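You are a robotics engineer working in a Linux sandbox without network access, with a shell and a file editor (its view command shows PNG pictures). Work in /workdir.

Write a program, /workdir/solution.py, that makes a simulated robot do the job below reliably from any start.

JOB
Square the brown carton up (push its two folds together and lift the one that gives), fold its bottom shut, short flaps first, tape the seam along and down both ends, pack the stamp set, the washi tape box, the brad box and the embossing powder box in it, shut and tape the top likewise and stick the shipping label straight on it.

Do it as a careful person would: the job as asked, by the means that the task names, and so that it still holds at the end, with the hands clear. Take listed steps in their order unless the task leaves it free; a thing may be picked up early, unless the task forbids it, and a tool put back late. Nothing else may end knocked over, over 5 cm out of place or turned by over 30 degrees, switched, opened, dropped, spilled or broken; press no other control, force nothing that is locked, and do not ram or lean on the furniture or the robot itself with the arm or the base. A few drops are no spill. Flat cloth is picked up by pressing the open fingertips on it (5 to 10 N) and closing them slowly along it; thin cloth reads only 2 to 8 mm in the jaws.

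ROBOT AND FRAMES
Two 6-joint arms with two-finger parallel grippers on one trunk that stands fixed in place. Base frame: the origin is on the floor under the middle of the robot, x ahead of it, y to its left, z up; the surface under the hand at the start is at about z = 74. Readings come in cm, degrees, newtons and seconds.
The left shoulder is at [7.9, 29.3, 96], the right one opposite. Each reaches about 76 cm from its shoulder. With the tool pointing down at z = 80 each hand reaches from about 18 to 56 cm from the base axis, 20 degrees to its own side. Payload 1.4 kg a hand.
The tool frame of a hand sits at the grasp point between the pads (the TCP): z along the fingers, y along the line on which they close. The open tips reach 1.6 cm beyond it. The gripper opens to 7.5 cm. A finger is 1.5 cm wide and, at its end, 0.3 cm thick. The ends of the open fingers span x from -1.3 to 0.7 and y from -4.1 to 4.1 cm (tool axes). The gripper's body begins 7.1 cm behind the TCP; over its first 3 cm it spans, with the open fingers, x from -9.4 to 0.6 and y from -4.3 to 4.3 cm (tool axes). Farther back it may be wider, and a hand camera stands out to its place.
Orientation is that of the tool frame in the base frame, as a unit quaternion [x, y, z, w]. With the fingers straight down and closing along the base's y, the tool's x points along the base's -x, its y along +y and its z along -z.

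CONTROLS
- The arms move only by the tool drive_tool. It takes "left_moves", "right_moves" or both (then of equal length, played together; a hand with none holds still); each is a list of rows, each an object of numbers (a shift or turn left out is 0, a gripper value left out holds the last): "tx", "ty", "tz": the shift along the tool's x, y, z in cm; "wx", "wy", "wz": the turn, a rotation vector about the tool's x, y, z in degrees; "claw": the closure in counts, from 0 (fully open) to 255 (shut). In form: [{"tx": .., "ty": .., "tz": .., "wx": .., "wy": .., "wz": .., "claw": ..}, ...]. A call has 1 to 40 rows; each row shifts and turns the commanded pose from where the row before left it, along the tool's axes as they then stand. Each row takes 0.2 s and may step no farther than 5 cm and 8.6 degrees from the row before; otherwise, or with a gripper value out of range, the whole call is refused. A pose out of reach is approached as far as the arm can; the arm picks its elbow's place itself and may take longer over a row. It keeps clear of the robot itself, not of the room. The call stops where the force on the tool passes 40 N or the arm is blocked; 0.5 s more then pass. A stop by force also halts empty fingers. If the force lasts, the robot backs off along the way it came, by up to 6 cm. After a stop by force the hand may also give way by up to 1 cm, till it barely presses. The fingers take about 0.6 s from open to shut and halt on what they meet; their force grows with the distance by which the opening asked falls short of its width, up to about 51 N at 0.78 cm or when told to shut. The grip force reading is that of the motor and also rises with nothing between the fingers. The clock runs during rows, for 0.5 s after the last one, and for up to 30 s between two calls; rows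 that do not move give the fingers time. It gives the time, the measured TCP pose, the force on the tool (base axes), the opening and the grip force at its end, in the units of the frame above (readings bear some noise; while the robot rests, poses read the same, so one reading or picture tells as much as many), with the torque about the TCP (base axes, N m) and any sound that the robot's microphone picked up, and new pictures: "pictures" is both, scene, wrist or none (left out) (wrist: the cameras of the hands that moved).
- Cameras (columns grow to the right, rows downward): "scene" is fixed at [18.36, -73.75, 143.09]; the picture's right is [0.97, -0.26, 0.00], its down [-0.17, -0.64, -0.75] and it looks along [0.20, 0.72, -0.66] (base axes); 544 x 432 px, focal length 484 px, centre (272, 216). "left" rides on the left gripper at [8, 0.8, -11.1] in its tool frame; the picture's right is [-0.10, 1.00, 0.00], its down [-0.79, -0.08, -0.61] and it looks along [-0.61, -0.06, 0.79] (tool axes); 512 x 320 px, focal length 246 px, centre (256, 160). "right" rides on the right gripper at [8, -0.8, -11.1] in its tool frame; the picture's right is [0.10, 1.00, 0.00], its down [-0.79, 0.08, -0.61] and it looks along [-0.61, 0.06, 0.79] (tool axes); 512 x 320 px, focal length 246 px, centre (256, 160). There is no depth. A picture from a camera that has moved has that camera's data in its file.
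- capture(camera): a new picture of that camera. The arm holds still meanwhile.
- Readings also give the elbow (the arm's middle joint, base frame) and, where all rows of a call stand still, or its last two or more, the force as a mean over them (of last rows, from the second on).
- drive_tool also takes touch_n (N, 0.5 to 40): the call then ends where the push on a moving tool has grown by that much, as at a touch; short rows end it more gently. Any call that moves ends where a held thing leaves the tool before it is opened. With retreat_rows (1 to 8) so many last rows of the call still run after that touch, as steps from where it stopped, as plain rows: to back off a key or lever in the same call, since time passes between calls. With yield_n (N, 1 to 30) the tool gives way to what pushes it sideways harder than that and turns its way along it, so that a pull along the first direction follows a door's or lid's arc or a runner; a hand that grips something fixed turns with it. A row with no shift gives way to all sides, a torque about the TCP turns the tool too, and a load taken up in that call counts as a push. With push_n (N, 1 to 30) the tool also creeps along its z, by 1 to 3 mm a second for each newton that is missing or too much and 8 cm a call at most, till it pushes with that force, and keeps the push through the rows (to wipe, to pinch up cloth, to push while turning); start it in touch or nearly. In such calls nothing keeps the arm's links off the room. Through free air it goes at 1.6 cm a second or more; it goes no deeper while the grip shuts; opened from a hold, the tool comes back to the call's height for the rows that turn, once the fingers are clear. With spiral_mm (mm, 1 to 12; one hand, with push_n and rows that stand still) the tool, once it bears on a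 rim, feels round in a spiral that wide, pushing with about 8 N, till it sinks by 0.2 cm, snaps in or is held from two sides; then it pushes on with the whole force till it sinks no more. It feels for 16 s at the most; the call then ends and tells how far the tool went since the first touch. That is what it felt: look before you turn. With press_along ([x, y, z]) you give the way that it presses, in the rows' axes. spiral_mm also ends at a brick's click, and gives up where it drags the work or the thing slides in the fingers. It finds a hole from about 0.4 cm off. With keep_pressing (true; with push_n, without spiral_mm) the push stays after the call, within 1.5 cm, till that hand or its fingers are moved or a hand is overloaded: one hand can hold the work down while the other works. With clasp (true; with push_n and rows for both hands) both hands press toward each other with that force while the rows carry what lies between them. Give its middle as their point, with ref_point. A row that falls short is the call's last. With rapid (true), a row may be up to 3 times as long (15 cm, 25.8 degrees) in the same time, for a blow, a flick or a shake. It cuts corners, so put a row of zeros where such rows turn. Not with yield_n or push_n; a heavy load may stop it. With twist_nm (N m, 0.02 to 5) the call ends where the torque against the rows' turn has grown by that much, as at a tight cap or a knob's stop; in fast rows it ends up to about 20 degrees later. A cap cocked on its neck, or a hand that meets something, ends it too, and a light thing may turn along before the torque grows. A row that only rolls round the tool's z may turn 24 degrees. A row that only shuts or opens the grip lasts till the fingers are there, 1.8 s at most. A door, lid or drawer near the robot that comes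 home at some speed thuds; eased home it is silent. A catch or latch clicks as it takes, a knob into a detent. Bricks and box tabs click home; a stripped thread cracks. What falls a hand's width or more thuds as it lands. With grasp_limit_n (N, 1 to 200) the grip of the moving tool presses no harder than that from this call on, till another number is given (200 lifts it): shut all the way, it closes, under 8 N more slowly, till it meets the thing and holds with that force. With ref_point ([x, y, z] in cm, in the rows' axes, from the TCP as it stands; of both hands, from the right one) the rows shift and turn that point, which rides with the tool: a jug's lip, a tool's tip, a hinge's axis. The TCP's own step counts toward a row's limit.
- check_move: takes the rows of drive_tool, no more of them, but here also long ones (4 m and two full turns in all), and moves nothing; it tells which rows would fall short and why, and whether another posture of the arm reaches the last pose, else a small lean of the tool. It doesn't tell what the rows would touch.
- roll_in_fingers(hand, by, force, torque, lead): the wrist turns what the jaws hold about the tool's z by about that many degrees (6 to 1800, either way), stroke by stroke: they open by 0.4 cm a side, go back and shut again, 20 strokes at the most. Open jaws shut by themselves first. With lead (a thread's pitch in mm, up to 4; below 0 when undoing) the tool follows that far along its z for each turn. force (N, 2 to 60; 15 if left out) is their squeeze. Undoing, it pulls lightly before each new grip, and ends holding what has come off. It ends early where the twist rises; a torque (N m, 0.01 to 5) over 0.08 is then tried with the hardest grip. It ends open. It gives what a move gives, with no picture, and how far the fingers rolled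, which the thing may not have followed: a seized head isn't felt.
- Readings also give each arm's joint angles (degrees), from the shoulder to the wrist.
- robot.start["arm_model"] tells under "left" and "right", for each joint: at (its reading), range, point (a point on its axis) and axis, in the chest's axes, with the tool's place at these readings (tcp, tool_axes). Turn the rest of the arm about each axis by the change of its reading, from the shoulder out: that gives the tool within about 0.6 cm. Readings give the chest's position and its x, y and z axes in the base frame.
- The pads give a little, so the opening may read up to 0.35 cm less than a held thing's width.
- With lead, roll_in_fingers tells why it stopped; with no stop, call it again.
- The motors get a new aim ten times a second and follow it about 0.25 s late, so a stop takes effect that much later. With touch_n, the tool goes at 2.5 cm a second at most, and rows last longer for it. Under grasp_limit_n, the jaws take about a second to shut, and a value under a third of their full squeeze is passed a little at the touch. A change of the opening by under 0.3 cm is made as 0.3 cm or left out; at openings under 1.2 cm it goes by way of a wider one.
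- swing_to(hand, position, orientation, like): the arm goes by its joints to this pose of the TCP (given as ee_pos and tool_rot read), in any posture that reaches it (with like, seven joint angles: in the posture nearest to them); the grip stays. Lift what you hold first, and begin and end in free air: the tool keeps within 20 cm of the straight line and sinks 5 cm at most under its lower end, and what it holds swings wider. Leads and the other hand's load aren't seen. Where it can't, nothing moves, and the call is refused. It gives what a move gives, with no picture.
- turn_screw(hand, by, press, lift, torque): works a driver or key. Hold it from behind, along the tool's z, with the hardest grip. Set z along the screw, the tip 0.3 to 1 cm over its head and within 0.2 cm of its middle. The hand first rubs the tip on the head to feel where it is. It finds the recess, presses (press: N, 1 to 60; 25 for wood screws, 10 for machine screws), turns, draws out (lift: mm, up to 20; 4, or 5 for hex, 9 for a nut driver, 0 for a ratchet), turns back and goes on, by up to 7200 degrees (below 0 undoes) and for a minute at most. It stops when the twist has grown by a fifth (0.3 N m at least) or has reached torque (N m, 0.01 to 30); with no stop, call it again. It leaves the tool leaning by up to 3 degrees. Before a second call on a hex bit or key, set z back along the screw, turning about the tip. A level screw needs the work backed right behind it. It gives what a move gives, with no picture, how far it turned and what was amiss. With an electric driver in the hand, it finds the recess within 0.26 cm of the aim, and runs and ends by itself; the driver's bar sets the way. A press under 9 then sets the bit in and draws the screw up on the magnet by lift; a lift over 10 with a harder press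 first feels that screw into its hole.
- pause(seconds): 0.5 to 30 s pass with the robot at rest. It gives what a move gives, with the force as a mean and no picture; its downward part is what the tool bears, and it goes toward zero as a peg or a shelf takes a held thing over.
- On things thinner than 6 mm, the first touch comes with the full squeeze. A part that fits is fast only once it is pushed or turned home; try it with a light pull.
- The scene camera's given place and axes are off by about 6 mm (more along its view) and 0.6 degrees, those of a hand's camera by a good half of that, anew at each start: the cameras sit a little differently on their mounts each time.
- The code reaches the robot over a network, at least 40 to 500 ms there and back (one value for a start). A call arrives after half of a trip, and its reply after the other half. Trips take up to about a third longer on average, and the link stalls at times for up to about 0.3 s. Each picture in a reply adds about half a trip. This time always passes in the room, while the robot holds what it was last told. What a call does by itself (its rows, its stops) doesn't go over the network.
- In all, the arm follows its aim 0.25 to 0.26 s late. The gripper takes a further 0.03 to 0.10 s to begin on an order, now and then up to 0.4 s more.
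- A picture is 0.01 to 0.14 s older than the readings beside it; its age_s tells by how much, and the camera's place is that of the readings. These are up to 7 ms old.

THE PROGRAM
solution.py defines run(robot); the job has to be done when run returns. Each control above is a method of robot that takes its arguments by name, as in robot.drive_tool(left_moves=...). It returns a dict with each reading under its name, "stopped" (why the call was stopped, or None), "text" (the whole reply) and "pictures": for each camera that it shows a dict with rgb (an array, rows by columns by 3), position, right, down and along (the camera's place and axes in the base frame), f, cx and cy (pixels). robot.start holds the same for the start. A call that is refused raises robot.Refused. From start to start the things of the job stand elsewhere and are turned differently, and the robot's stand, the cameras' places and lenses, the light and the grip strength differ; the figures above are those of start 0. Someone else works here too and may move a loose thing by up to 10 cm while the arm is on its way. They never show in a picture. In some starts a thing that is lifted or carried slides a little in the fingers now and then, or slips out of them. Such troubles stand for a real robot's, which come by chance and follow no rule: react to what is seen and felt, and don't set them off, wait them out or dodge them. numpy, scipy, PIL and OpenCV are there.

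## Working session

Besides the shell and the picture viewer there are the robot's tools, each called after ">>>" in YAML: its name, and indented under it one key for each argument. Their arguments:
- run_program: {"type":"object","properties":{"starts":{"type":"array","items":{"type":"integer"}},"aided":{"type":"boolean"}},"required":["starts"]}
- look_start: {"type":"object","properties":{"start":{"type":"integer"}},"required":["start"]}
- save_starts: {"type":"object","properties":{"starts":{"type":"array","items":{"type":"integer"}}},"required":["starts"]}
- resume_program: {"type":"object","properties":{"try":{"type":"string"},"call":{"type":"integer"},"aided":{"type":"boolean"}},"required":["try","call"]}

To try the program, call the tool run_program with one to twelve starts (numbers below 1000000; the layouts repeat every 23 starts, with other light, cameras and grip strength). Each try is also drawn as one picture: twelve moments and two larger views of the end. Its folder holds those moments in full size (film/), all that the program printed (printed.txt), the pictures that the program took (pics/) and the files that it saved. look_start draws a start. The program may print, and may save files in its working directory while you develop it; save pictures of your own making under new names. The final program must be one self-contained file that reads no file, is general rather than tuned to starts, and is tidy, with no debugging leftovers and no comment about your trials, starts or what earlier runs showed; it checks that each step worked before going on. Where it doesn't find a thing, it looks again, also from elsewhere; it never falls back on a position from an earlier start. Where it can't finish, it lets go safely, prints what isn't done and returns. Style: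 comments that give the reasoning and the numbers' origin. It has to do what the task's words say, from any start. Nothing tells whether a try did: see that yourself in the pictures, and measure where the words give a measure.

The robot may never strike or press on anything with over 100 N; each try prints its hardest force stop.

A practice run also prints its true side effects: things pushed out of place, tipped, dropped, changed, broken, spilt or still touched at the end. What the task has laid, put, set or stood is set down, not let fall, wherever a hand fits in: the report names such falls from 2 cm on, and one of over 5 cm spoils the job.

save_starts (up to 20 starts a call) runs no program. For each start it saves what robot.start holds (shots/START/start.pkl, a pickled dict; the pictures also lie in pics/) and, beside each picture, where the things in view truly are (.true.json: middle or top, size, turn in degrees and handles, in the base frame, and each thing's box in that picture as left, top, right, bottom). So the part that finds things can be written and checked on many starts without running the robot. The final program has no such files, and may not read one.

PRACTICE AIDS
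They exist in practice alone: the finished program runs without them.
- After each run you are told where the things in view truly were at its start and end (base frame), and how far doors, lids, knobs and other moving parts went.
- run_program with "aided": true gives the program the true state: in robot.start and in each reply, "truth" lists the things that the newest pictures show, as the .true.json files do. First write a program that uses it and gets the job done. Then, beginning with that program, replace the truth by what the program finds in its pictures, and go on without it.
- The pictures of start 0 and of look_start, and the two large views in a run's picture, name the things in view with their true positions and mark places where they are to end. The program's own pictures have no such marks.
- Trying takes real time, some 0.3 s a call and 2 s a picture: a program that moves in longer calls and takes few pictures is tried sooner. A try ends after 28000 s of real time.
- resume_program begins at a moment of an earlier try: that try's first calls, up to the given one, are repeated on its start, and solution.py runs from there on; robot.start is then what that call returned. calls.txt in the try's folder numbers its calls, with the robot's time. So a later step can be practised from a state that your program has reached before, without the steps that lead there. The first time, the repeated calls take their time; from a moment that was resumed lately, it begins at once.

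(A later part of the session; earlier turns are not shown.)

View /workdir/v/a.png

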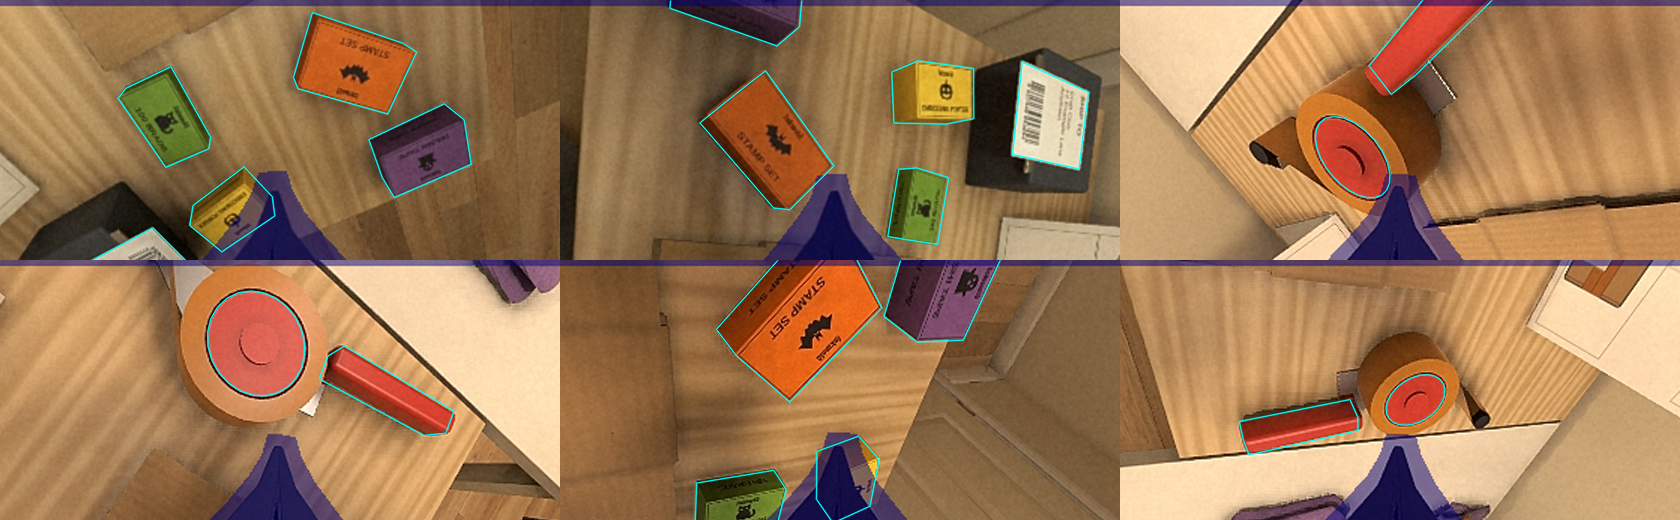

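```bash
cd /workdir && ls && wc -l src/* && cat src/a_kin.py src/b_arm.py
```

```text
exp
old
pics
runs
shots
solution.py
src
start0
tools
v
  154 src/a_kin.py
  142 src/arm0.py
  311 src/b_arm.py
  117 src/c_things.py
  274 src/d_see.py
   78 src/dev.py
  305 src/e_bench.py
  270 src/f_carton.py
  119 src/kin.py
 1770 total
import contextlib
import functools
import itertools
import math

import cv2
import numpy as np
from scipy.optimize import least_squares
from scipy.sparse.csgraph import dijkstra
from scipy.spatial.distance import cdist
from scipy.spatial.transform import Rotation

X, Y, Z = np.eye(3)
O = np.zeros(3)
SIDES = ("left", "right")
TABLE = 74.0


class Trouble(Exception):
    """A step did not work."""


class Stopped(Trouble):
    """The robot cut a move short."""


# ------------------------------------------------------------------ geometry


def V(*a):
    return np.array(a, float)


def norm(v):
    return float(np.linalg.norm(v))


def unit(v):
    return np.asarray(v, float) / np.linalg.norm(v)


def cos(deg):
    return np.cos(np.radians(deg))


def sin(deg):
    return np.sin(np.radians(deg))


def wrap(deg, period=360.0):
    return (deg + period / 2) % period - period / 2


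def turn(v):
    """The matrix of a rotation vector in degrees."""
    return cv2.Rodrigues(np.radians(np.asarray(v, float)))[0]


def rotvec(R):
    return np.degrees(Rotation.from_matrix(R).as_rotvec())


def Rx(deg):
    c, s = math.cos(math.radians(deg)), math.sin(math.radians(deg))
    return np.array([[1, 0, 0], [0, c, -s], [0, s, c]])


def Ry(deg):
    c, s = math.cos(math.radians(deg)), math.sin(math.radians(deg))
    return np.array([[c, 0, s], [0, 1, 0], [-s, 0, c]])


def Rz(deg):
    c, s = math.cos(math.radians(deg)), math.sin(math.radians(deg))
    return np.array([[c, -s, 0], [s, c, 0], [0, 0, 1]])


def heading(R):
    """The angle of the axes about the vertical, taken from their y."""
    return math.degrees(math.atan2(-R[0, 1], R[1, 1]))


def frame(z, x):
    """Axes with z as given and x as near to the given one as can be."""
    z = unit(z)
    x = unit(x - (x @ z) * z)
    return np.column_stack([x, np.cross(z, x), z])


CUBE = np.array(list(itertools.product((-0.5, 0.5), repeat=3)))


class Box:
    def __init__(self, centre, R, size):
        self.centre, self.R, self.size = np.asarray(centre, float), R, np.asarray(size, float)

    def corners(self):
        return self.centre + (CUBE * self.size) @ self.R.T

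    def distance(self, points):
        """Signed distance of the points from the box."""
        d = np.abs((points - self.centre) @ self.R) - self.size / 2
        return np.linalg.norm(np.maximum(d, 0), axis=-1) + np.minimum(d.max(-1), 0)


# ---------------------------------------------------------------- kinematics

# Link lengths and joint ranges are those of robot.start["arm_model"]; its third joint is fixed.
UPPER, FORE, FORE_UP, WRIST, HAND, TIP_OFF = 26.4, 24.5, 6.0, 7.4, 16.63, 4.4
Q_LOW, Q_HIGH = V(-148, -88, 2, -88, 2, -118), V(173, 118, 175, 88, 178, 118)
DOWN = np.diag([-1.0, 1.0, -1.0])  # fingers down, camera toward the robot


def shoulder(sign):
    return V(6, 30 * sign, 96)


def chain(sign, q):
    """A point on each joint's axis, the axes, and the tool pose; sign is +1 for the left arm."""
    R1 = Rz(-sign * q[0])
    p2 = shoulder(sign) + 2 * R1[:, 0]
    p3 = p2 + UPPER * (R1 @ Ry(q[1]))[:, 2]
    p4 = p3 + R1 @ Ry(q[1] + q[2] - 90) @ V(FORE, 0, FORE_UP)
    R4 = R1 @ Ry(q[1] + q[2] + q[3] - 180)
    p5 = p4 - WRIST * R4[:, 2]
    R5 = R4 @ Rx(sign * (q[4] - 90))
    R6 = R5 @ Rz(sign * q[5])
    points = np.array([shoulder(sign), p2, p3, p4, p5, p5])
    axes = np.array([-sign * Z, R1[:, 1], R1[:, 1], R1[:, 1], sign * R4[:, 0], sign * R5[:, 2]])
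    return points, axes, p5 + R6 @ V(-TIP_OFF, 0, -HAND), R6 @ DOWN


def forward(sign, q):
    return chain(sign, q)[2:]


def inverse(sign, p, R):
    """Joint angles (elbow up) for a tool pose, and how many cm the wrist could reach farther."""
    w = p - HAND * R[:, 2] - TIP_OFF * R[:, 0] - shoulder(sign)
    yaw = math.atan2(w[1], w[0])
    M = Rz(-math.degrees(yaw)) @ R @ DOWN
    side = math.asin(max(-1.0, min(1.0, -M[1, 2])))
    pitch = math.atan2(M[0, 2], M[2, 2])
    roll = math.atan2(M[1, 0], M[1, 1])
    r = math.hypot(w[0], w[1]) - 2 + WRIST * math.sin(pitch)
    h = w[2] + WRIST * math.cos(pitch)
    fore, d = math.hypot(FORE, FORE_UP), math.hypot(r, h)
    bend = math.acos(max(-1.0, min(1.0, (d * d - UPPER**2 - fore**2) / (2 * UPPER * fore))))
    q2 = math.atan2(r, h) - math.atan2(fore * math.sin(bend), UPPER + fore * math.cos(bend))
    q3 = bend + math.atan2(FORE_UP, FORE)
    q4 = (pitch - q2 - q3) % (2 * math.pi) - math.pi
    return np.degrees([-sign * yaw, q2, q3, q4, sign * side + math.pi / 2, sign * roll]), UPPER + fore - d


# ---------------------------------------------------------------------- arms

TIP = V(-0.3, 0, 1.6)  # the middle of the shut fingertips, in tool axes
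STIFFNESS = V(80, 80, 80, 10, 10, 10)  # N m per radian: joint deflection against the force read
FLEX = V(0, 0.08, 0.05, 0.75, 1, 1)  # degrees per N m that the readings miss: pictures against readings
FRICTION = V(0.22, 0.55, 0.5, 0.4, 0.5, 0.4)  # degrees by which each joint rests short of its aim
# The finger's outline as the hand cameras show it: z, the x of its slanted edge, its thickness.
FINGER = ((1.6, -1.3, 0.3), (0, -1.9, 0.5), (-1.5, -3.0, 0.9), (-3, -4.5, 1.5), (-4.3, -6.7, 2.1),
          (-5.3, -9.4, 2.3), (-6.7, -9.4, 2.3))


# The robot's own stand: its platform, its post and the two arm bases.
STAND = [Box((-4, 0, 80), np.eye(3), (40, 88, 12)), Box((-3, 0, 125), np.eye(3), (14, 14, 80)),
         Box((6, 30, 91), np.eye(3), (13, 12, 12)), Box((6, -30, 91), np.eye(3), (13, 12, 12))]


@functools.lru_cache(maxsize=None)
def hand_shape(width):
    """The hand as balls (x, y, z, radius) in tool axes: fingers, rail, motor, camera."""
    balls = []
    for z, back, thick in FINGER:
        for x in np.linspace(0.6, back, 2 + int(-back / 1.6)):
            balls += [(x, s * (width / 2 + y), z, 0) for s in (1, -1) for y in (0, thick)]
    balls += [(x, y, -8, 0.9) for x in (-8.5, -6.5, -4.4, -2.3, -0.3) for y in (-3.4, -1.2, 1.2, 3.4)]
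    balls += [(-TIP_OFF, 0, z, 3.1) for z in (-10.5, -13, -15.5, -18)]
    balls += [(x, 0, -11.7, 0.9) for x in (0.5, 2.5, 4.5, 6.5)] + [(8.8, 0, -11.9, 2.2)]
    return np.array(balls)


TIP_BALLS = 28  # the first so many of them are the last 3 cm of the fingers


def clearance(balls, boxes):
    return min([(box.distance(balls[:, :3]) - balls[:, 3]).min() for box in boxes], default=99.0)


def separation(a, b):
    return (cdist(a[:, :3], b[:, :3]) - a[:, 3:] - b[:, 3]).min()


class Aim:
    """What a hand is to do: bring its point `at` to p, with axes R, and exert `push` there."""

    def __init__(self, p, R, at=TIP, push=O):
        self.p, self.R, self.at, self.push = np.asarray(p, float), R, at, push

    def pose(self):
        return self.p - self.R @ self.at, self.R

    def moved(self, shift=O, push=O):
        return Aim(self.p + shift, self.R, self.at, push)

    def toward(self, other, share):
        p = self.p + self.R @ (other.at - self.at)
        R = self.R @ turn(share * rotvec(self.R.T @ other.R))
        return Aim(p + share * (other.p - p), R, other.at, self.push + share * (other.push - self.push))


class Arm:
    """One arm: its calibration, its readings, and the command that it holds."""

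    def __init__(self, side, reading):
        self.side, self.sign = side, 1 if side == "left" else -1
        self.error = np.zeros(18)  # joint zeros, base turn and shift, camera turn and shift
        self.load = None  # (weight, centre of mass in tool axes) of what it carries
        self.cargo = np.zeros((0, 4))  # the same thing as balls in tool axes
        self.aim = Aim(O, DOWN)
        self.read(reading)
        self.rest()

    def read(self, reading):
        self.reading = np.array(reading[self.side + "_joint angles"])[[0, 1, 3, 4, 5, 6]]
        self.width = reading[self.side + "_grip_width"]
        self.q = self.reading + FLEX * sum(self.torques(self.reading, self.aim))

    def rest(self):
        """Take the present place as the command, as the robot does after a stop."""
        self.sent, self.lead = self.reading.copy(), np.zeros(6)
        self.aim = Aim(*self.pose(), at=O)

    def torques(self, q, aim):
        """The joint torques from the arm's own weight, and from the load and the aim's push."""
        points, axes, p, R = chain(self.sign, q + self.error[:6])

        def torque(place, force):
            return np.cross(axes, (place - points) / 100) @ force

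        links = torque((points[2] + 2.5 * points[3]) / 3.5, -14 * Z) * (np.arange(6) < 3)
        outside = torque(p + R @ aim.at, -aim.push)
        if self.load:
            outside += torque(p + R @ self.load[1], -self.load[0] * Z)
        return links + torque(p + R @ V(-3.5, 0, -12), -8 * Z), outside

    def command(self, q, aim):
        """The motors bear the arm's own weight, but yield to anything more."""
        own, outside = self.torques(q, aim)
        return q - FLEX * (own + outside) - np.degrees(outside / STIFFNESS)

    def to_world(self, p, R=None, error=None):
        error = self.error if error is None else error
        B, s = turn(error[6:9]), shoulder(self.sign)
        p = s + (p - s) @ B.T + error[9:12]
        return p if R is None else (p, B @ R)

    def pose(self, q=None, error=None):
        """Where the tool truly is at these joint readings."""
        error = self.error if error is None else error
        return self.to_world(*forward(self.sign, (self.q if q is None else q) + error[:6]), error)

    def point(self):
        """Where the aim's point has got to."""
        p, R = self.pose()
        return p + R @ self.aim.at

    def joints(self, aim):
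        """The joint angles at which the tool is at the aim, and how many cm of reach are left."""
        B, s = turn(self.error[6:9]), shoulder(self.sign)
        p, R = aim.pose()
        q, spare = inverse(self.sign, s + B.T @ (p - s - self.error[9:12]), B.T @ R)
        return q - self.error[:6], spare

    def margin(self, aim):
        """Degrees left to the nearest joint limit; a cm of reach counts as 8 of them."""
        q, spare = self.joints(aim)
        both = np.array([q, self.command(q, aim) if self.load or aim.push.any() else q])
        return min((both - Q_LOW).min(), (Q_HIGH - both).min(), 8 * (spare - 0.4), 2 * (both[:, 2].min() - 25))

    def push(self):
        """The force that the aim's point exerts, from how far the joints are held off their command."""
        points, axes, p, R = chain(self.sign, self.q + self.error[:6])
        torque = np.radians(self.sent - self.lead - self.reading) * STIFFNESS + self.torques(self.q, self.aim.moved())[1]
        weight = 1 / (FRICTION * STIFFNESS)
        J = np.cross(axes, (p + R @ self.aim.at - points) / 100)
        return np.linalg.lstsq(J * weight[:, None], torque * weight, rcond=None)[0]

    def balls(self, q=None, width=None, true=True, cargo=None):
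        """The hand, its cargo and the links as balls, where they truly are or where they are read."""
        q = (self.q if q is None else q) + true * self.error[:6]
        points, axes, p, R = chain(self.sign, q)
        hand = np.vstack([hand_shape(round(self.width if width is None else width, 1)),
                          self.cargo if cargo is None else cargo])
        share = np.linspace(0, 1, 7)[:, None]
        links = np.vstack([points[1] + share[3:] * (points[2] - points[1]), points[2] + share * (points[3] - points[2]),
                           (points[3] + points[4]) / 2, points[4] + np.outer((5, 7.5), self.sign * axes[4])])
        centres = np.vstack([p + hand[:, :3] @ R.T, links])
        return np.c_[self.to_world(centres) if true else centres, np.r_[hand[:, 3], np.full(len(links), 3.7)]]


class Body:
    """Both arms, moved through drive_tool."""

    ROW = (4.0, 7.2)  # cm and degrees a row in free air, inside drive_tool's limits

    def __init__(self, robot):
        self.robot = robot
        self.left, self.right = self.arms = [Arm(side, robot.start) for side in SIDES]

    def send(self, commands, claws=None, **options):
        """Play lists of joint commands, leading each joint by its friction."""
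        poses = {}
        for arm, qs in commands.items():
            poses[arm] = [forward(arm.sign, arm.sent)]
            for q in np.clip(qs, Q_LOW + 1, Q_HIGH - 1):
                arm.lead = np.clip(arm.lead + q - (arm.sent - arm.lead), -FRICTION, FRICTION)
                arm.sent = q + arm.lead
                poses[arm].append(forward(arm.sign, arm.sent))
        self.play(poses, claws, **options)

    def play(self, poses, claws=None, **options):
        rows = {arm: [] for arm in poses}
        for k in range(1, len(next(iter(poses.values())))):
            steps = {arm: (P[k - 1][1].T @ (P[k][0] - P[k - 1][0]), rotvec(P[k - 1][1].T @ P[k][1]))
                     for arm, P in poses.items()}
            n = max(math.ceil(max(norm(t) / 4.95, norm(w) / 8.55, 0.5)) for t, w in steps.values())
            for arm, (t, w) in steps.items():
                for i in range(n):
                    step = [*turn(-w * i / n) @ t / n, *w / n]
                    rows[arm].append(dict(zip(("tx", "ty", "tz", "wx", "wy", "wz"), map(float, step))))
        for arm, width in (claws or {}).items():
            rows[arm][0]["claw"] = round(255 * (1 - min(max(width, 0), 7.5) / 7.5))
        for k in range(0, len(next(iter(rows.values()))), 40):
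            reply = self.robot.drive_tool(**{a.side + "_moves": r[k:k + 40] for a, r in rows.items()}, **options)
            for arm in self.arms:
                arm.read(reply)
            if reply["stopped"] or "short by" in reply["text"]:
                for arm in rows:
                    arm.rest()
                raise Stopped(reply["stopped"] or "a pose is out of reach")

    def move(self, paths, step=2.0, swing=6.0, claws=None, **options):
        """Straight from aim to aim, at so many cm and degrees a row; paths maps arms to aims."""
        paths = {arm: p if isinstance(p, list) else [p] for arm, p in paths.items()}
        commands = {arm: [] for arm in paths}
        for k in range(len(next(iter(paths.values())))):
            n = 1
            for arm, path in paths.items():
                a, b = arm.aim.toward(path[k], 0), path[k]
                n = max(n, norm(b.p - a.p) / step, norm(rotvec(a.R.T @ b.R)) / swing, norm(b.push - a.push) / 1.5)
            n = math.ceil(n)
            for arm, path in paths.items():
                aims = [arm.aim.toward(path[k], (i + 1) / n) for i in range(n)]
                commands[arm] += [arm.command(arm.joints(a)[0], a) for a in aims]
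                arm.aim = path[k]
        self.send(commands, claws, **options)

    def room(self, qs, boxes, widths=None):
        """The least gap between the arms in qs, at those readings, and the boxes, the stand and each other.

        The robot guards itself by its readings, while real contact goes by the true places: both count.
        """
        shapes = [{arm: arm.balls(qs.get(arm), (widths or {}).get(arm), true) for arm in self.arms}
                  for true in (True, False)]
        return min(*(separation(*both.values()) for both in shapes),
                   *(clearance(shapes[0][arm], boxes) for arm in qs),
                   *(clearance(both[arm], STAND) for both in shapes for arm in qs))

    def way(self, start, goal, boxes, widths):
        """Joint waypoints for the arms in goal, round the boxes: a road map, checked as it is used."""
        arms, rng = list(goal), np.random.default_rng(0)
        levers = np.tile(V(45, 45, 40, 28, 22, 16), len(arms)) * np.pi / 180  # cm a degree, at the most

        def split(q):
            return dict(zip(arms, q.reshape(-1, 6)))

        def room(q):
            return self.room(split(q), boxes, widths)

        def free(a, b):
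            n = math.ceil(norm((b - a) * levers) / 2.5) + 1
            return all(room(a + (b - a) * k) > need for k in rng.permutation(np.arange(1, n)) / n)

        nodes = [np.concatenate([qs[arm] for arm in arms]) for qs in (start, goal)]
        need = min(2.5, room(nodes[0]) - 0.4, room(nodes[1]) - 0.4)
        if free(*nodes):
            return [goal]
        if len(arms) > 1:
            return None
        checked = {}
        for spread in (10, 18, 28, 40):
            for _ in range(60):
                q = nodes[0] + (nodes[1] - nodes[0]) * np.clip(rng.uniform(-0.4, 1.4), 0, 1)
                q = np.clip(q + spread * rng.normal(size=6), Q_LOW + 12, Q_HIGH - 12)
                if q[2] > 35 and abs(q[0]) < 95 and room(q) > 3:
                    nodes.append(q)
            cost = cdist(nodes * levers, nodes * levers) + 8
            for (i, j), ok in checked.items():
                cost[i, j] = cost[j, i] = cost[i, j] * ok
            for _ in range(80):
                before = dijkstra(cost, indices=1, return_predecessors=True)[1]
                route = [0]
                while route[-1] >= 0 and route[-1] != 1:
                    route.append(before[route[-1]])
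                if route[-1] < 0:
                    break
                for i, j in zip(route, route[1:]):
                    if (i, j) not in checked:
                        checked[i, j] = free(nodes[i], nodes[j])
                    if not checked[i, j]:
                        cost[i, j] = cost[j, i] = 0
                        break
                else:
                    return [split(nodes[i]) for i in route[1:]]
        return None

    def travel(self, aims, boxes, claws=None, pace=1.0):
        """Through free air to the aims: both arms at once where the way is straight, else in turn."""
        start = {arm: arm.q for arm in aims}
        goal = {arm: np.clip(arm.joints(aim)[0], Q_LOW + 1, Q_HIGH - 1) for arm, aim in aims.items()}
        widths = {arm: max(arm.width, width) for arm, width in (claws or {}).items()}
        waypoints = self.way(start, goal, boxes, widths)
        if waypoints is None:
            if len(aims) == 1:
                raise Trouble("no free way for the %s arm" % next(iter(aims)).side)
            for arm in sorted(aims, key=lambda a: -self.room({a: goal[a]}, [])):
                self.travel({arm: aims[arm]}, boxes, {a: w for a, w in (claws or {}).items() if a is arm}, pace)
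            return
        commands = {arm: [] for arm in aims}
        for a, b in zip([start] + waypoints, waypoints):
            n = 0
            for arm in aims:
                P = [forward(arm.sign, a[arm] + (b[arm] - a[arm]) * k / 12) for k in range(13)]
                n = max(n, *(max(norm(p - o) / self.ROW[0], norm(rotvec(Q.T @ R)) / self.ROW[1])
                             for (o, Q), (p, R) in zip(P, P[1:])))
            n = math.ceil(12 * n / pace + 0.01)
            for arm in aims:  # one row of rest at each waypoint keeps the arm from cutting the corner
                commands[arm] += [arm.command(a[arm] + (b[arm] - a[arm]) * min(1, (k + 1) / n), aims[arm])
                                  for k in range(n + 1)]
        for arm, aim in aims.items():
            arm.aim = aim
        self.send(commands, claws)

    def grip(self, claws, **options):
        self.play({arm: [forward(arm.sign, arm.sent)] * 2 for arm in claws}, claws, **options)

    def settle(self, *arms, within=0.2):
        """Work off what friction has left between the aims and the readings, in free air."""
        for _ in range(3):
            poses = {}
            for arm in arms:
                if norm(arm.point() - arm.aim.p) > within:
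                    q = arm.joints(arm.aim)[0]
                    miss, before = q - arm.q, forward(arm.sign, arm.sent)
                    back = (miss * arm.lead < 0) & (np.abs(miss) > 0.2)
                    arm.lead = np.clip(np.where(back, np.sign(miss) * FRICTION, arm.lead + miss), -2.5, 2.5)
                    arm.sent = arm.command(q, arm.aim) + arm.lead
                    poses[arm] = [before, forward(arm.sign, arm.sent)]
            if not poses:
                return
            self.play(poses)
```

```bash
cd /workdir && cat src/c_things.py src/d_see.py
```

```text
# -------------------------------------------------------------------- things

# Sizes in cm of the four boxes, in the order in which they are packed.
GOODS = {"stamp set": (7.8, 4.8, 3.0), "washi tape box": (7.2, 4.6, 3.8), "brad box": (6.4, 4.2, 2.4),
         "embossing powder box": (6.8, 4.4, 3.4)}
# The tape gun's frame: x from the handle to the roller, y to the blade's side, z along the roll's axle.
ROLL, ROLLER, GUN_HEIGHT = V(3.8, 0.9, 0), V(14.1, -4.8, 0), 2.9
LABEL_HEIGHT = 7.5
# The carton between its creases: width, length, height; its flaps' reach and the card's thickness.
WIDTH, LENGTH, HEIGHT, FLAP, CARD = 14.0, 20.0, 9.6, 7.1, 0.35


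def ring(centre, radius):
    angles = np.arange(0, 360, 15)
    return centre + radius * np.c_[cos(angles), sin(angles), 0 * angles]


class Thing:
    """A rigid thing: its pose, the convex one-coloured parts it is seen by, and the boxes it fills."""

    def __init__(self, name, height, parts, solids):
        self.name, self.height, self.parts, self.solids = name, height, parts, solids
        self.p = self.R = None

    def on_table(self, x):
        return V(x[0], x[1], TABLE + self.height), Rz(x[2])

    def place(self):
        return V(*self.p[:2], heading(self.R))

    def boxes(self):
        return [Box(self.p + self.R @ V(*centre), self.R, size) for centre, size in self.solids]


def make_things():
    things = [Thing(name, size[2] / 2, [(name, CUBE * size)], [(O, size)]) for name, size in GOODS.items()]
    handle = V(-8.65, -1.85, -0.1) + CUBE * (12.7, 2.05, 3.35)
    things.append(Thing("tape gun", GUN_HEIGHT, [("red", ring(ROLL + 2.65 * Z, 3.75)), ("red", handle)],
                        [((-8.7, -1.8, 0), (13, 2.3, 3.6)), (ROLL, (9.8, 9.8, 5.6)), ((12, -3, 0), (6.5, 6, 5.6))]))
    things.append(Thing("label", LABEL_HEIGHT, [("white", CUBE * (11.4, 7.6, 0))],
                        [(O, (11.4, 7.6, 0.2)), ((2.6, 0, -3.8), (11.8, 12, 7.5))]))
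    sheet = np.array([(x, y, z) for x, z in ((-9.3, -13.2), (7.6, 13.2)) for y in (-21, 21)])
    things.append(Thing("leaflet", 13.2, [("white", sheet)],
                        [((z * 0.32 + 0.6, 0, z), (18 - z * 0.64, 42, 3.3)) for z in np.arange(-11.5, 13, 3.3)]))
    return {thing.name: thing for thing in things}


class Carton:
    """The carton's frame: x across, y along, z to the end in hand, from the middle of its four walls.

    Walls and flaps count +x, +y, -x, -y; flaps[0] are those at +z. Flap angles count inward from
    the wall's plane, and `shear` is the angle between the walls: 90 when it is square.
    """

    def __init__(self, p, R, shear=90.0):
        self.p, self.R, self.shear, self.flaps = p, R, shear, np.zeros((2, 4))

    def panels(self):
        """The walls, then the flaps, in the card's middle: each a corner and its two sides."""
        across = WIDTH / 2 * V(sin(self.shear), -cos(self.shear), 0)
        corners = [i * across + j * LENGTH / 2 * Y for i, j in ((1, -1), (1, 1), (-1, 1), (-1, -1), (1, -1))]
        walls, flaps = [], [[], []]
        for k, (a, b) in enumerate(zip(corners, corners[1:])):
            along = unit(b - a)
            out = np.cross(along, Z)
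            walls.append([a + out * CARD / 2 - HEIGHT / 2 * Z, b - a, HEIGHT * Z])
            slot = 0.35 * along
            for end, up in enumerate((Z, -Z)):
                c, s = cos(self.flaps[end, k]), sin(self.flaps[end, k])
                hinge = a + slot + (HEIGHT / 2 - 0.4 * (k % 2)) * up
                flaps[end].append([hinge + (c * out + s * up) * CARD / 2, b - a - 2 * slot, FLAP * (c * up - s * out)])
        panels = np.array(walls + flaps[0] + flaps[1]) @ self.R.T
        panels[:, 0] += self.p
        return panels

    def corners(self):
        a, u, v = self.panels().transpose(1, 0, 2)
        return np.vstack([a, a + u, a + v, a + u + v])

    def moved(self, spot, R):
        """A copy with other axes that rests on the table at the spot."""
        other = Carton(V(*spot[:2], 0), R, self.shear)
        other.flaps = self.flaps.copy()
        other.p[2] = TABLE + CARD / 2 - other.corners()[:, 2].min()
        return other

    def placed(self, spot, yaw):
        return self.moved(spot, Rz(yaw - heading(self.R)) @ self.R)

    def balls(self):
        return np.insert(self.edges()[0][:, 0], 3, CARD / 2, axis=1)

    def boxes(self):
        return [Box(a + (u + v) / 2, frame(np.cross(u, v), u), (norm(u), norm(v), CARD)) for a, u, v in self.panels()]

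    def edges(self):
        """The panels' edges cut into pieces of about 2 cm, and the panel that each belongs to."""
        pieces, owners = [], []
        for k, (a, u, v) in enumerate(self.panels()):
            for start, side in [(a, v)] if k < 4 else [(a, v), (a + u, v), (a + v, u), (a, u)]:
                cuts = start + np.linspace(0.03, 0.97, round(norm(side) / 2) + 1)[:, None] * side
                pieces += zip(cuts, cuts[1:])
                owners += [k] * (len(cuts) - 1)
        return np.array(pieces), np.array(owners)

    def hides(self, eye, points, owners):
        """Which of the points a panel other than their own hides from the eye."""
        hidden = np.zeros(len(points), bool)
        for k, (a, u, v) in enumerate(self.panels()):
            normal = unit(np.cross(u, v))
            share = ((a - points) @ normal) / ((eye - points) @ normal + 1e-9)
            hits = points + share[:, None] * (eye - points) - a - (u + v) / 2
            inside = (np.abs(hits @ unit(u)) < norm(u) / 2 - 0.25) & (np.abs(hits @ unit(v)) < norm(v) / 2 - 0.25)
            hidden |= inside & (share > 0.002) & (share < 1) & (owners != k)
        return hidden


# -------------------------------------------------------------------- seeing

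# Each colour is a polygon of (log red/green, log blue/green), which shadows hardly change.
COLOURS = {
    "stamp set": ((0.56, -0.68), (0.8, -0.72), (1.15, -1.2), (1.3, -3), (0.8, -3), (0.71, -1.4), (0.63, -1)),
    "washi tape box": ((0.15, 0.04), (0.8, -0.03), (0.9, 0.9), (0.15, 0.9)),
    "brad box": ((-0.6, -0.55), (0.04, -0.55), (0, -0.8), (0.12, -1.4), (0.2, -3), (-0.6, -3)),
    "embossing powder box": ((0.06, -0.72), (0.23, -0.72), (0.35, -1), (0.5, -1.5), (0.6, -3), (0.22, -3), (0.14, -1.4)),
    "red": ((0.66, -0.05), (2.5, -0.05), (2.5, -0.9), (1, -0.85), (0.66, -0.5)),
    "white": ((-0.2, 0.1), (0.12, 0.1), (0.19, -0.3), (-0.2, -0.3)),
}
SPOKES = ring(O, 1)[:, :2]
BEARINGS = 16  # directions in which edges are told apart


@functools.lru_cache(maxsize=None)
def colour_table():
    table = np.zeros((256, 256), np.uint8)
    for k, polygon in enumerate(COLOURS.values()):
        cv2.fillPoly(table, [np.round(40 * np.array(polygon) + 128).astype(np.int32)], k + 1)
    return table


def find_ridges(rgb):
    """For each bearing, the crests of the brightness and colour steps that run that way (0 to 255)."""
    log = np.log(rgb.astype(np.float32) + 20)
    channels = [log.mean(2), 0.7 * (log[..., 0] - log[..., 2])]
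    y, x = np.mgrid[-8:9, -8:9]
    angles, steps, ridges = np.arange(BEARINGS) * 180 / BEARINGS, [], []
    for angle in angles:
        t, n = x * cos(angle) + y * sin(angle), y * cos(angle) - x * sin(angle)
        kernel = n * np.exp(-t * t / 28 - n * n / 1.8)
        steps.append(cv2.magnitude(*(cv2.filter2D(c, -1, kernel / (kernel * n).sum()) for c in channels)))
    strongest = np.max(steps, axis=0)
    for angle, step in zip(angles, steps):
        def beside(image, by):
            return [cv2.warpAffine(image, np.array([[1, 0, -k * sin(angle)], [0, 1, k * cos(angle)]]), step.shape[::-1])
                    for k in (by, -by)]

        # Wood grain has more of the same on both sides; an edge of the card is plain on one side at least.
        grain = np.minimum(*beside(cv2.GaussianBlur(step, (0, 0), 2.2), 7))
        crest = (step >= np.maximum(*beside(step, 1))) & (step > 0.7 * strongest)
        strength = np.maximum(step - 1.6 * grain - 0.002, 0)
        ridges.append((255 * crest * np.tanh(strength / 0.018)).astype(np.uint8))
    return ridges


class View:
    """One picture, with the way from the calibration to its camera's pose."""

    def __init__(self, picture, owner, arms):
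        self.owner, self.rgb, self.f = owner, np.asarray(picture["rgb"]), picture["f"]
        self.middle, self.size = V(picture["cx"], picture["cy"]) - 0.5, V(*self.rgb.shape[1::-1])
        u, _, v = np.linalg.svd(np.column_stack([picture[k] for k in ("right", "down", "along")]))
        self.mount = V(*picture["position"]), u @ v
        self.arms = {arm: (arm.q.copy(), arm.width, arm.cargo) for arm in arms}
        if owner in self.arms:
            p, R = forward(owner.sign, owner.reading)
            self.mount = R.T @ (self.mount[0] - p), R.T @ self.mount[1]
        log = np.log(cv2.GaussianBlur(self.rgb.astype(np.float32), (0, 0), 0.7) + 4)
        chroma = np.clip(40 * (log[..., [0, 2]] - log[..., [1]]) + 128.5, 0, 255).astype(np.uint8)
        self.colours = colour_table()[chroma[..., 1], chroma[..., 0]]
        light = log.max(2)
        self.colours[light < np.where(self.colours == len(COLOURS), np.log(130), np.log(22))] = 0
        self._blobs, self._ridges = {}, {}
        self.update()

    def pose(self, error):
        """The camera's true pose for these errors; their last six are its own turn and shift."""
        p, R = self.mount[0] + error[-3:], turn(error[-6:-3]) @ self.mount[1]
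        if self.owner in self.arms:
            o, Q = self.owner.pose(self.arms[self.owner][0], error)
            return o + Q @ p, Q @ R
        return p, R

    def update(self):
        """Take over the present calibration, and mask the picture's rim and the robot."""
        self.eye = self.pose(self.owner.error)
        mask = np.ones(self.rgb.shape[:2], np.uint8)
        mask[2:-2, 2:-2] = 0
        for arm, (q, width, cargo) in self.arms.items():
            p, R = arm.pose(q)
            slack = 0.15 if arm is self.owner else 0.9
            for side, pair in itertools.product((1, -1), zip(FINGER, FINGER[1:])):
                self.cover(mask, p + V(*[(x, side * (width / 2 + y), z) for z, back, thick in pair
                                         for x in (0.7 + slack, back - slack) for y in (-slack, thick + slack)]) @ R.T)
            balls = arm.balls(q, width, cargo=cargo[:0])
            balls = balls[(balls[:, 3] > 0) & (self.depth(balls[:, :3]) > balls[:, 3] + 3)]
            for ball, centre in zip(balls, self.project(balls[:, :3])):
                radius = (1.25 * ball[3] + slack) * self.f / self.depth(ball[:3])
                cv2.circle(mask, tuple(centre.astype(int).tolist()), int(radius), 1, -1)
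        if self.owner not in self.arms:
            for box in [Box((-4, 0, 84), np.eye(3), (40, 88, 4)), Box((7, -30, 98), np.eye(3), (11, 10, 26))]:
                self.cover(mask, box.corners())
        self.hidden = cv2.dilate(mask, np.ones((5, 5)))

    def cover(self, mask, points):
        if self.depth(points).min() > 1:
            cv2.fillConvexPoly(mask, cv2.convexHull(self.project(points).astype(np.int32)), 1)

    def depth(self, points):
        return (points - self.eye[0]) @ self.eye[1][:, 2]

    def project(self, points, eye=None):
        p, R = eye or self.eye
        d = (points - p) @ R
        return d[..., :2] / np.maximum(d[..., 2:], 1) * self.f + self.middle

    def on_plane(self, pixels, z):
        rays = np.insert((pixels - self.middle) / self.f, 2, 1, axis=-1) @ self.eye[1].T
        return self.eye[0] + rays * (z - self.eye[0][2]) / np.minimum(rays[..., 2:], -0.05)

    def sees(self, pixels):
        u, v = np.moveaxis(np.clip(pixels + 0.5, 0, self.size - 1).astype(int), -1, 0)
        return self.hidden[v, u] == 0

    def blobs(self, colour):
        """The convex outlines of the patches of a colour."""
        if colour not in self._blobs:
            mask = (self.colours == list(COLOURS).index(colour) + 1).astype(np.uint8)
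            for operation in (cv2.MORPH_CLOSE, cv2.MORPH_OPEN):
                mask = cv2.morphologyEx(mask, operation, np.ones((3, 3)))
            contours = cv2.findContours(mask, cv2.RETR_EXTERNAL, cv2.CHAIN_APPROX_SIMPLE)[0]
            hulls = [(cv2.convexHull(c)[:, 0].astype(float), cv2.contourArea(c)) for c in contours]
            self._blobs[colour] = [hull for hull, filled in hulls if filled > max(25, 0.5 * area(hull))]
        return self._blobs[colour]

    def sight(self, colour, points, within):
        """The patch that best matches these points of a thing, no more than so many cm off."""
        if self.depth(points).min() < 4:
            return None
        pixels = self.project(points)
        expected, reach = area(pixels), within * self.f / self.depth(points).mean()
        found = []
        for blob in self.blobs(colour):
            tips = blob[np.argmax(blob @ SPOKES.T, axis=0)]
            valid, ratio = self.sees(tips), area(blob) / expected
            off = ((tips - pixels[np.argmax(pixels @ SPOKES.T, axis=0)]) * SPOKES).sum(1)[valid]
            if valid.sum() >= 8 and (0.55 if valid.all() else 0.25) < ratio < 1.7 and np.abs(off).max() < reach:
                found.append((np.abs(off).mean(), (tips * SPOKES).sum(1), valid))
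        return Sight(self, colour, *min(found, key=lambda f: f[0])[1:]) if found else None

    def ridges(self, blur):
        """For each bearing, how near a sharp straight edge is: 1 on it, 0 from `blur` pixels off."""
        if blur in self._ridges:
            return self._ridges[blur]
        maps = []
        for ridge in find_ridges(self.rgb) if blur == 1 else self.ridges(1):
            for k in range(blur - 1):
                wider = cv2.dilate(ridge, cv2.getStructuringElement((cv2.MORPH_CROSS, cv2.MORPH_RECT)[k % 2], (3, 3)))
                ridge = cv2.max(ridge, cv2.subtract(wider, 255 // blur))
            maps.append(ridge)
        return self._ridges.setdefault(blur, np.array(maps))

    def along(self, maps, pieces):
        """How well each piece lies on an edge, from -0.2 to 0.8; 0 where it is not in view."""
        a, b = np.moveaxis(self.project(pieces), -2, 0)
        d = b - a
        bearing = np.round(np.arctan2(d[..., 1], d[..., 0]) * BEARINGS / np.pi).astype(int) % BEARINGS
        u, v = np.moveaxis(np.clip((a + b + 1) / 2, 0, self.size - 1).astype(int), -1, 0)
        seen = (self.hidden[v, u] == 0) & (np.abs(d).max(-1) > 2)
        return (maps[bearing, v, u] / 255 - 0.2) * seen, seen


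def area(pixels):
    return cv2.contourArea(cv2.convexHull(pixels.astype(np.float32))) + 1


class Sight:
    """How far a patch reaches along each of the spokes, and along which of them it is not cut off."""

    def __init__(self, view, colour, reach, valid):
        self.view, self.colour, self.reach, self.valid = view, colour, reach, valid

    def misfit(self, points, eye=None):
        """In pixels, large ones damped. Blur shrinks a patch by about one all round, so its size is left out."""
        off = ((self.view.project(points, eye) @ SPOKES.T).max(0) - self.reach)[self.valid] - 1
        return np.arcsinh(off - np.clip(off.mean(), -1, 1) * self.valid.all())


def sights_of(thing, views, within, pose=None):
    p, R = pose or (thing.p, thing.R)
    found = [(view.sight(colour, p + points @ R.T, within), points) for view in views for colour, points in thing.parts]
    return [(sight, points) for sight, points in found if sight]


def fit_pose(sights, pose, x, spread):
    """The parameters of pose(x) that explain the sights; `spread` is how far each may stray."""
    def misfits(y):
        p, R = pose(y)
        return np.concatenate([s.misfit(p + points @ R.T) for s, points in sights] + [2 * (y - x) / spread])

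    return least_squares(misfits, x, ftol=1e-4).x


def agreement(sights, p, R):
    """About the number of sights that this pose explains."""
    return sum(np.exp(-(s.misfit(p + points @ R.T) / 1.7)**4).sum() for s, points in sights) / len(SPOKES)


def locate(thing, views, plausible):
    """Try the thing under each patch of its colour, turned every way; gives the best place and its agreement."""
    colour, points = thing.parts[0]
    part, found, tried = points.mean(0), [(0.0, None)], []
    for view in views:
        for blob in view.blobs(colour):
            spot = view.on_plane((blob.min(0) + blob.max(0)) / 2, TABLE + thing.height + part[2])
            if not plausible(spot) or any(norm(spot - other) < 1 for other in tried):
                continue
            tried.append(spot)
            for yaw in range(-90, 90, 45) if len(thing.parts) == 1 else range(-180, 180, 20):
                x = V(*(spot - Rz(yaw) @ part)[:2], yaw)
                for within in (5, 2):
                    sights = sights_of(thing, views, within, thing.on_table(x))
                    if len({id(points) for _, points in sights}) < len(thing.parts):
                        break
                    x = fit_pose(sights, thing.on_table, x, V(5, 5, 60))
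                else:
                    found.append((agreement(sights, *thing.on_table(x)), x))
    return max(found, key=lambda f: f[0])


def match_edges(views, pieces, pivot, reach, swing):
    """Slide and turn wire pieces (a set for each view) over the table until they lie on edges.

    A coarse grid first, then ever finer ones round the best places. Gives x, y, turn and the share found.
    """
    step = 0.9
    places = np.array(list(itertools.product(*(np.arange(-n, n + 1) for n in
                                               np.ceil([reach / step, reach / step, swing / step / 4])))))
    places = places * step
    while True:
        scores, counts = np.zeros(len(places)), np.zeros(len(places))
        for view, ends in zip(views, pieces):
            maps = view.ridges(int(np.clip(2.4 + 1.1 * step * view.f / max(view.depth(pivot), 15), 3, 14)))
            for angle in np.unique(places[:, 2]):
                some = places[:, 2] == angle
                shifts = pivot + np.insert(places[some, :2], 2, 0, axis=1)
                score, seen = view.along(maps, (ends - pivot) @ Rz(4 * angle).T + shifts[:, None, None])
                scores[some] += score.sum(1)
                counts[some] += seen.sum(1)
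        best = np.argsort(-scores)[:int(12 + 80 * step)]
        if step < 0.15:
            weights = np.exp((scores[best] - scores[best[0]]) / 1.5)
            weights *= np.abs(places[best] - places[best[0]]).max(1) < 0.4
            x, y, angle = weights @ places[best] / weights.sum()
            return V(x, y, 0), 4 * angle, scores[best[0]], counts[best[0]]
        step /= 2
        around = step * np.array(list(itertools.product((-1, 0, 1), repeat=3)))
        places = np.unique(np.round(places[best, None] + around, 4).reshape(-1, 3), axis=0)


def carton_pieces(carton, views, panels=range(12)):
    pieces, owners = carton.edges()
    return [pieces[np.isin(owners, panels) & ~carton.hides(view.eye[0], pieces.mean(1), owners)] for view in views]


def match_carton(carton, views, reach, swing):
    """The carton moved to where the pictures show it, its score, and the score per piece in view."""
    for reach, swing in ((reach, swing), (0.9, 3))[:1 + (reach > 2)]:
        shift, angle, score, count = match_edges(views, carton_pieces(carton, views), carton.p, reach, swing)
        carton = carton.moved(carton.p + shift, Rz(angle) @ carton.R)
    return carton, score, score / max(count, 40)


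def flap_angle(carton, views, k, angles):
    """The angle at which flap k of the upper end lies best on the pictures' edges."""
    trial, scores = carton.moved(carton.p, carton.R), []
    for trial.flaps[0, k] in angles:
        scores.append(sum(view.along(view.ridges(4), pieces)[0].sum()
                          for view, pieces in zip(views, carton_pieces(trial, views, [4 + k]))))
    return angles[np.argmax(np.convolve(scores, (1, 2, 1), "same"))]
```

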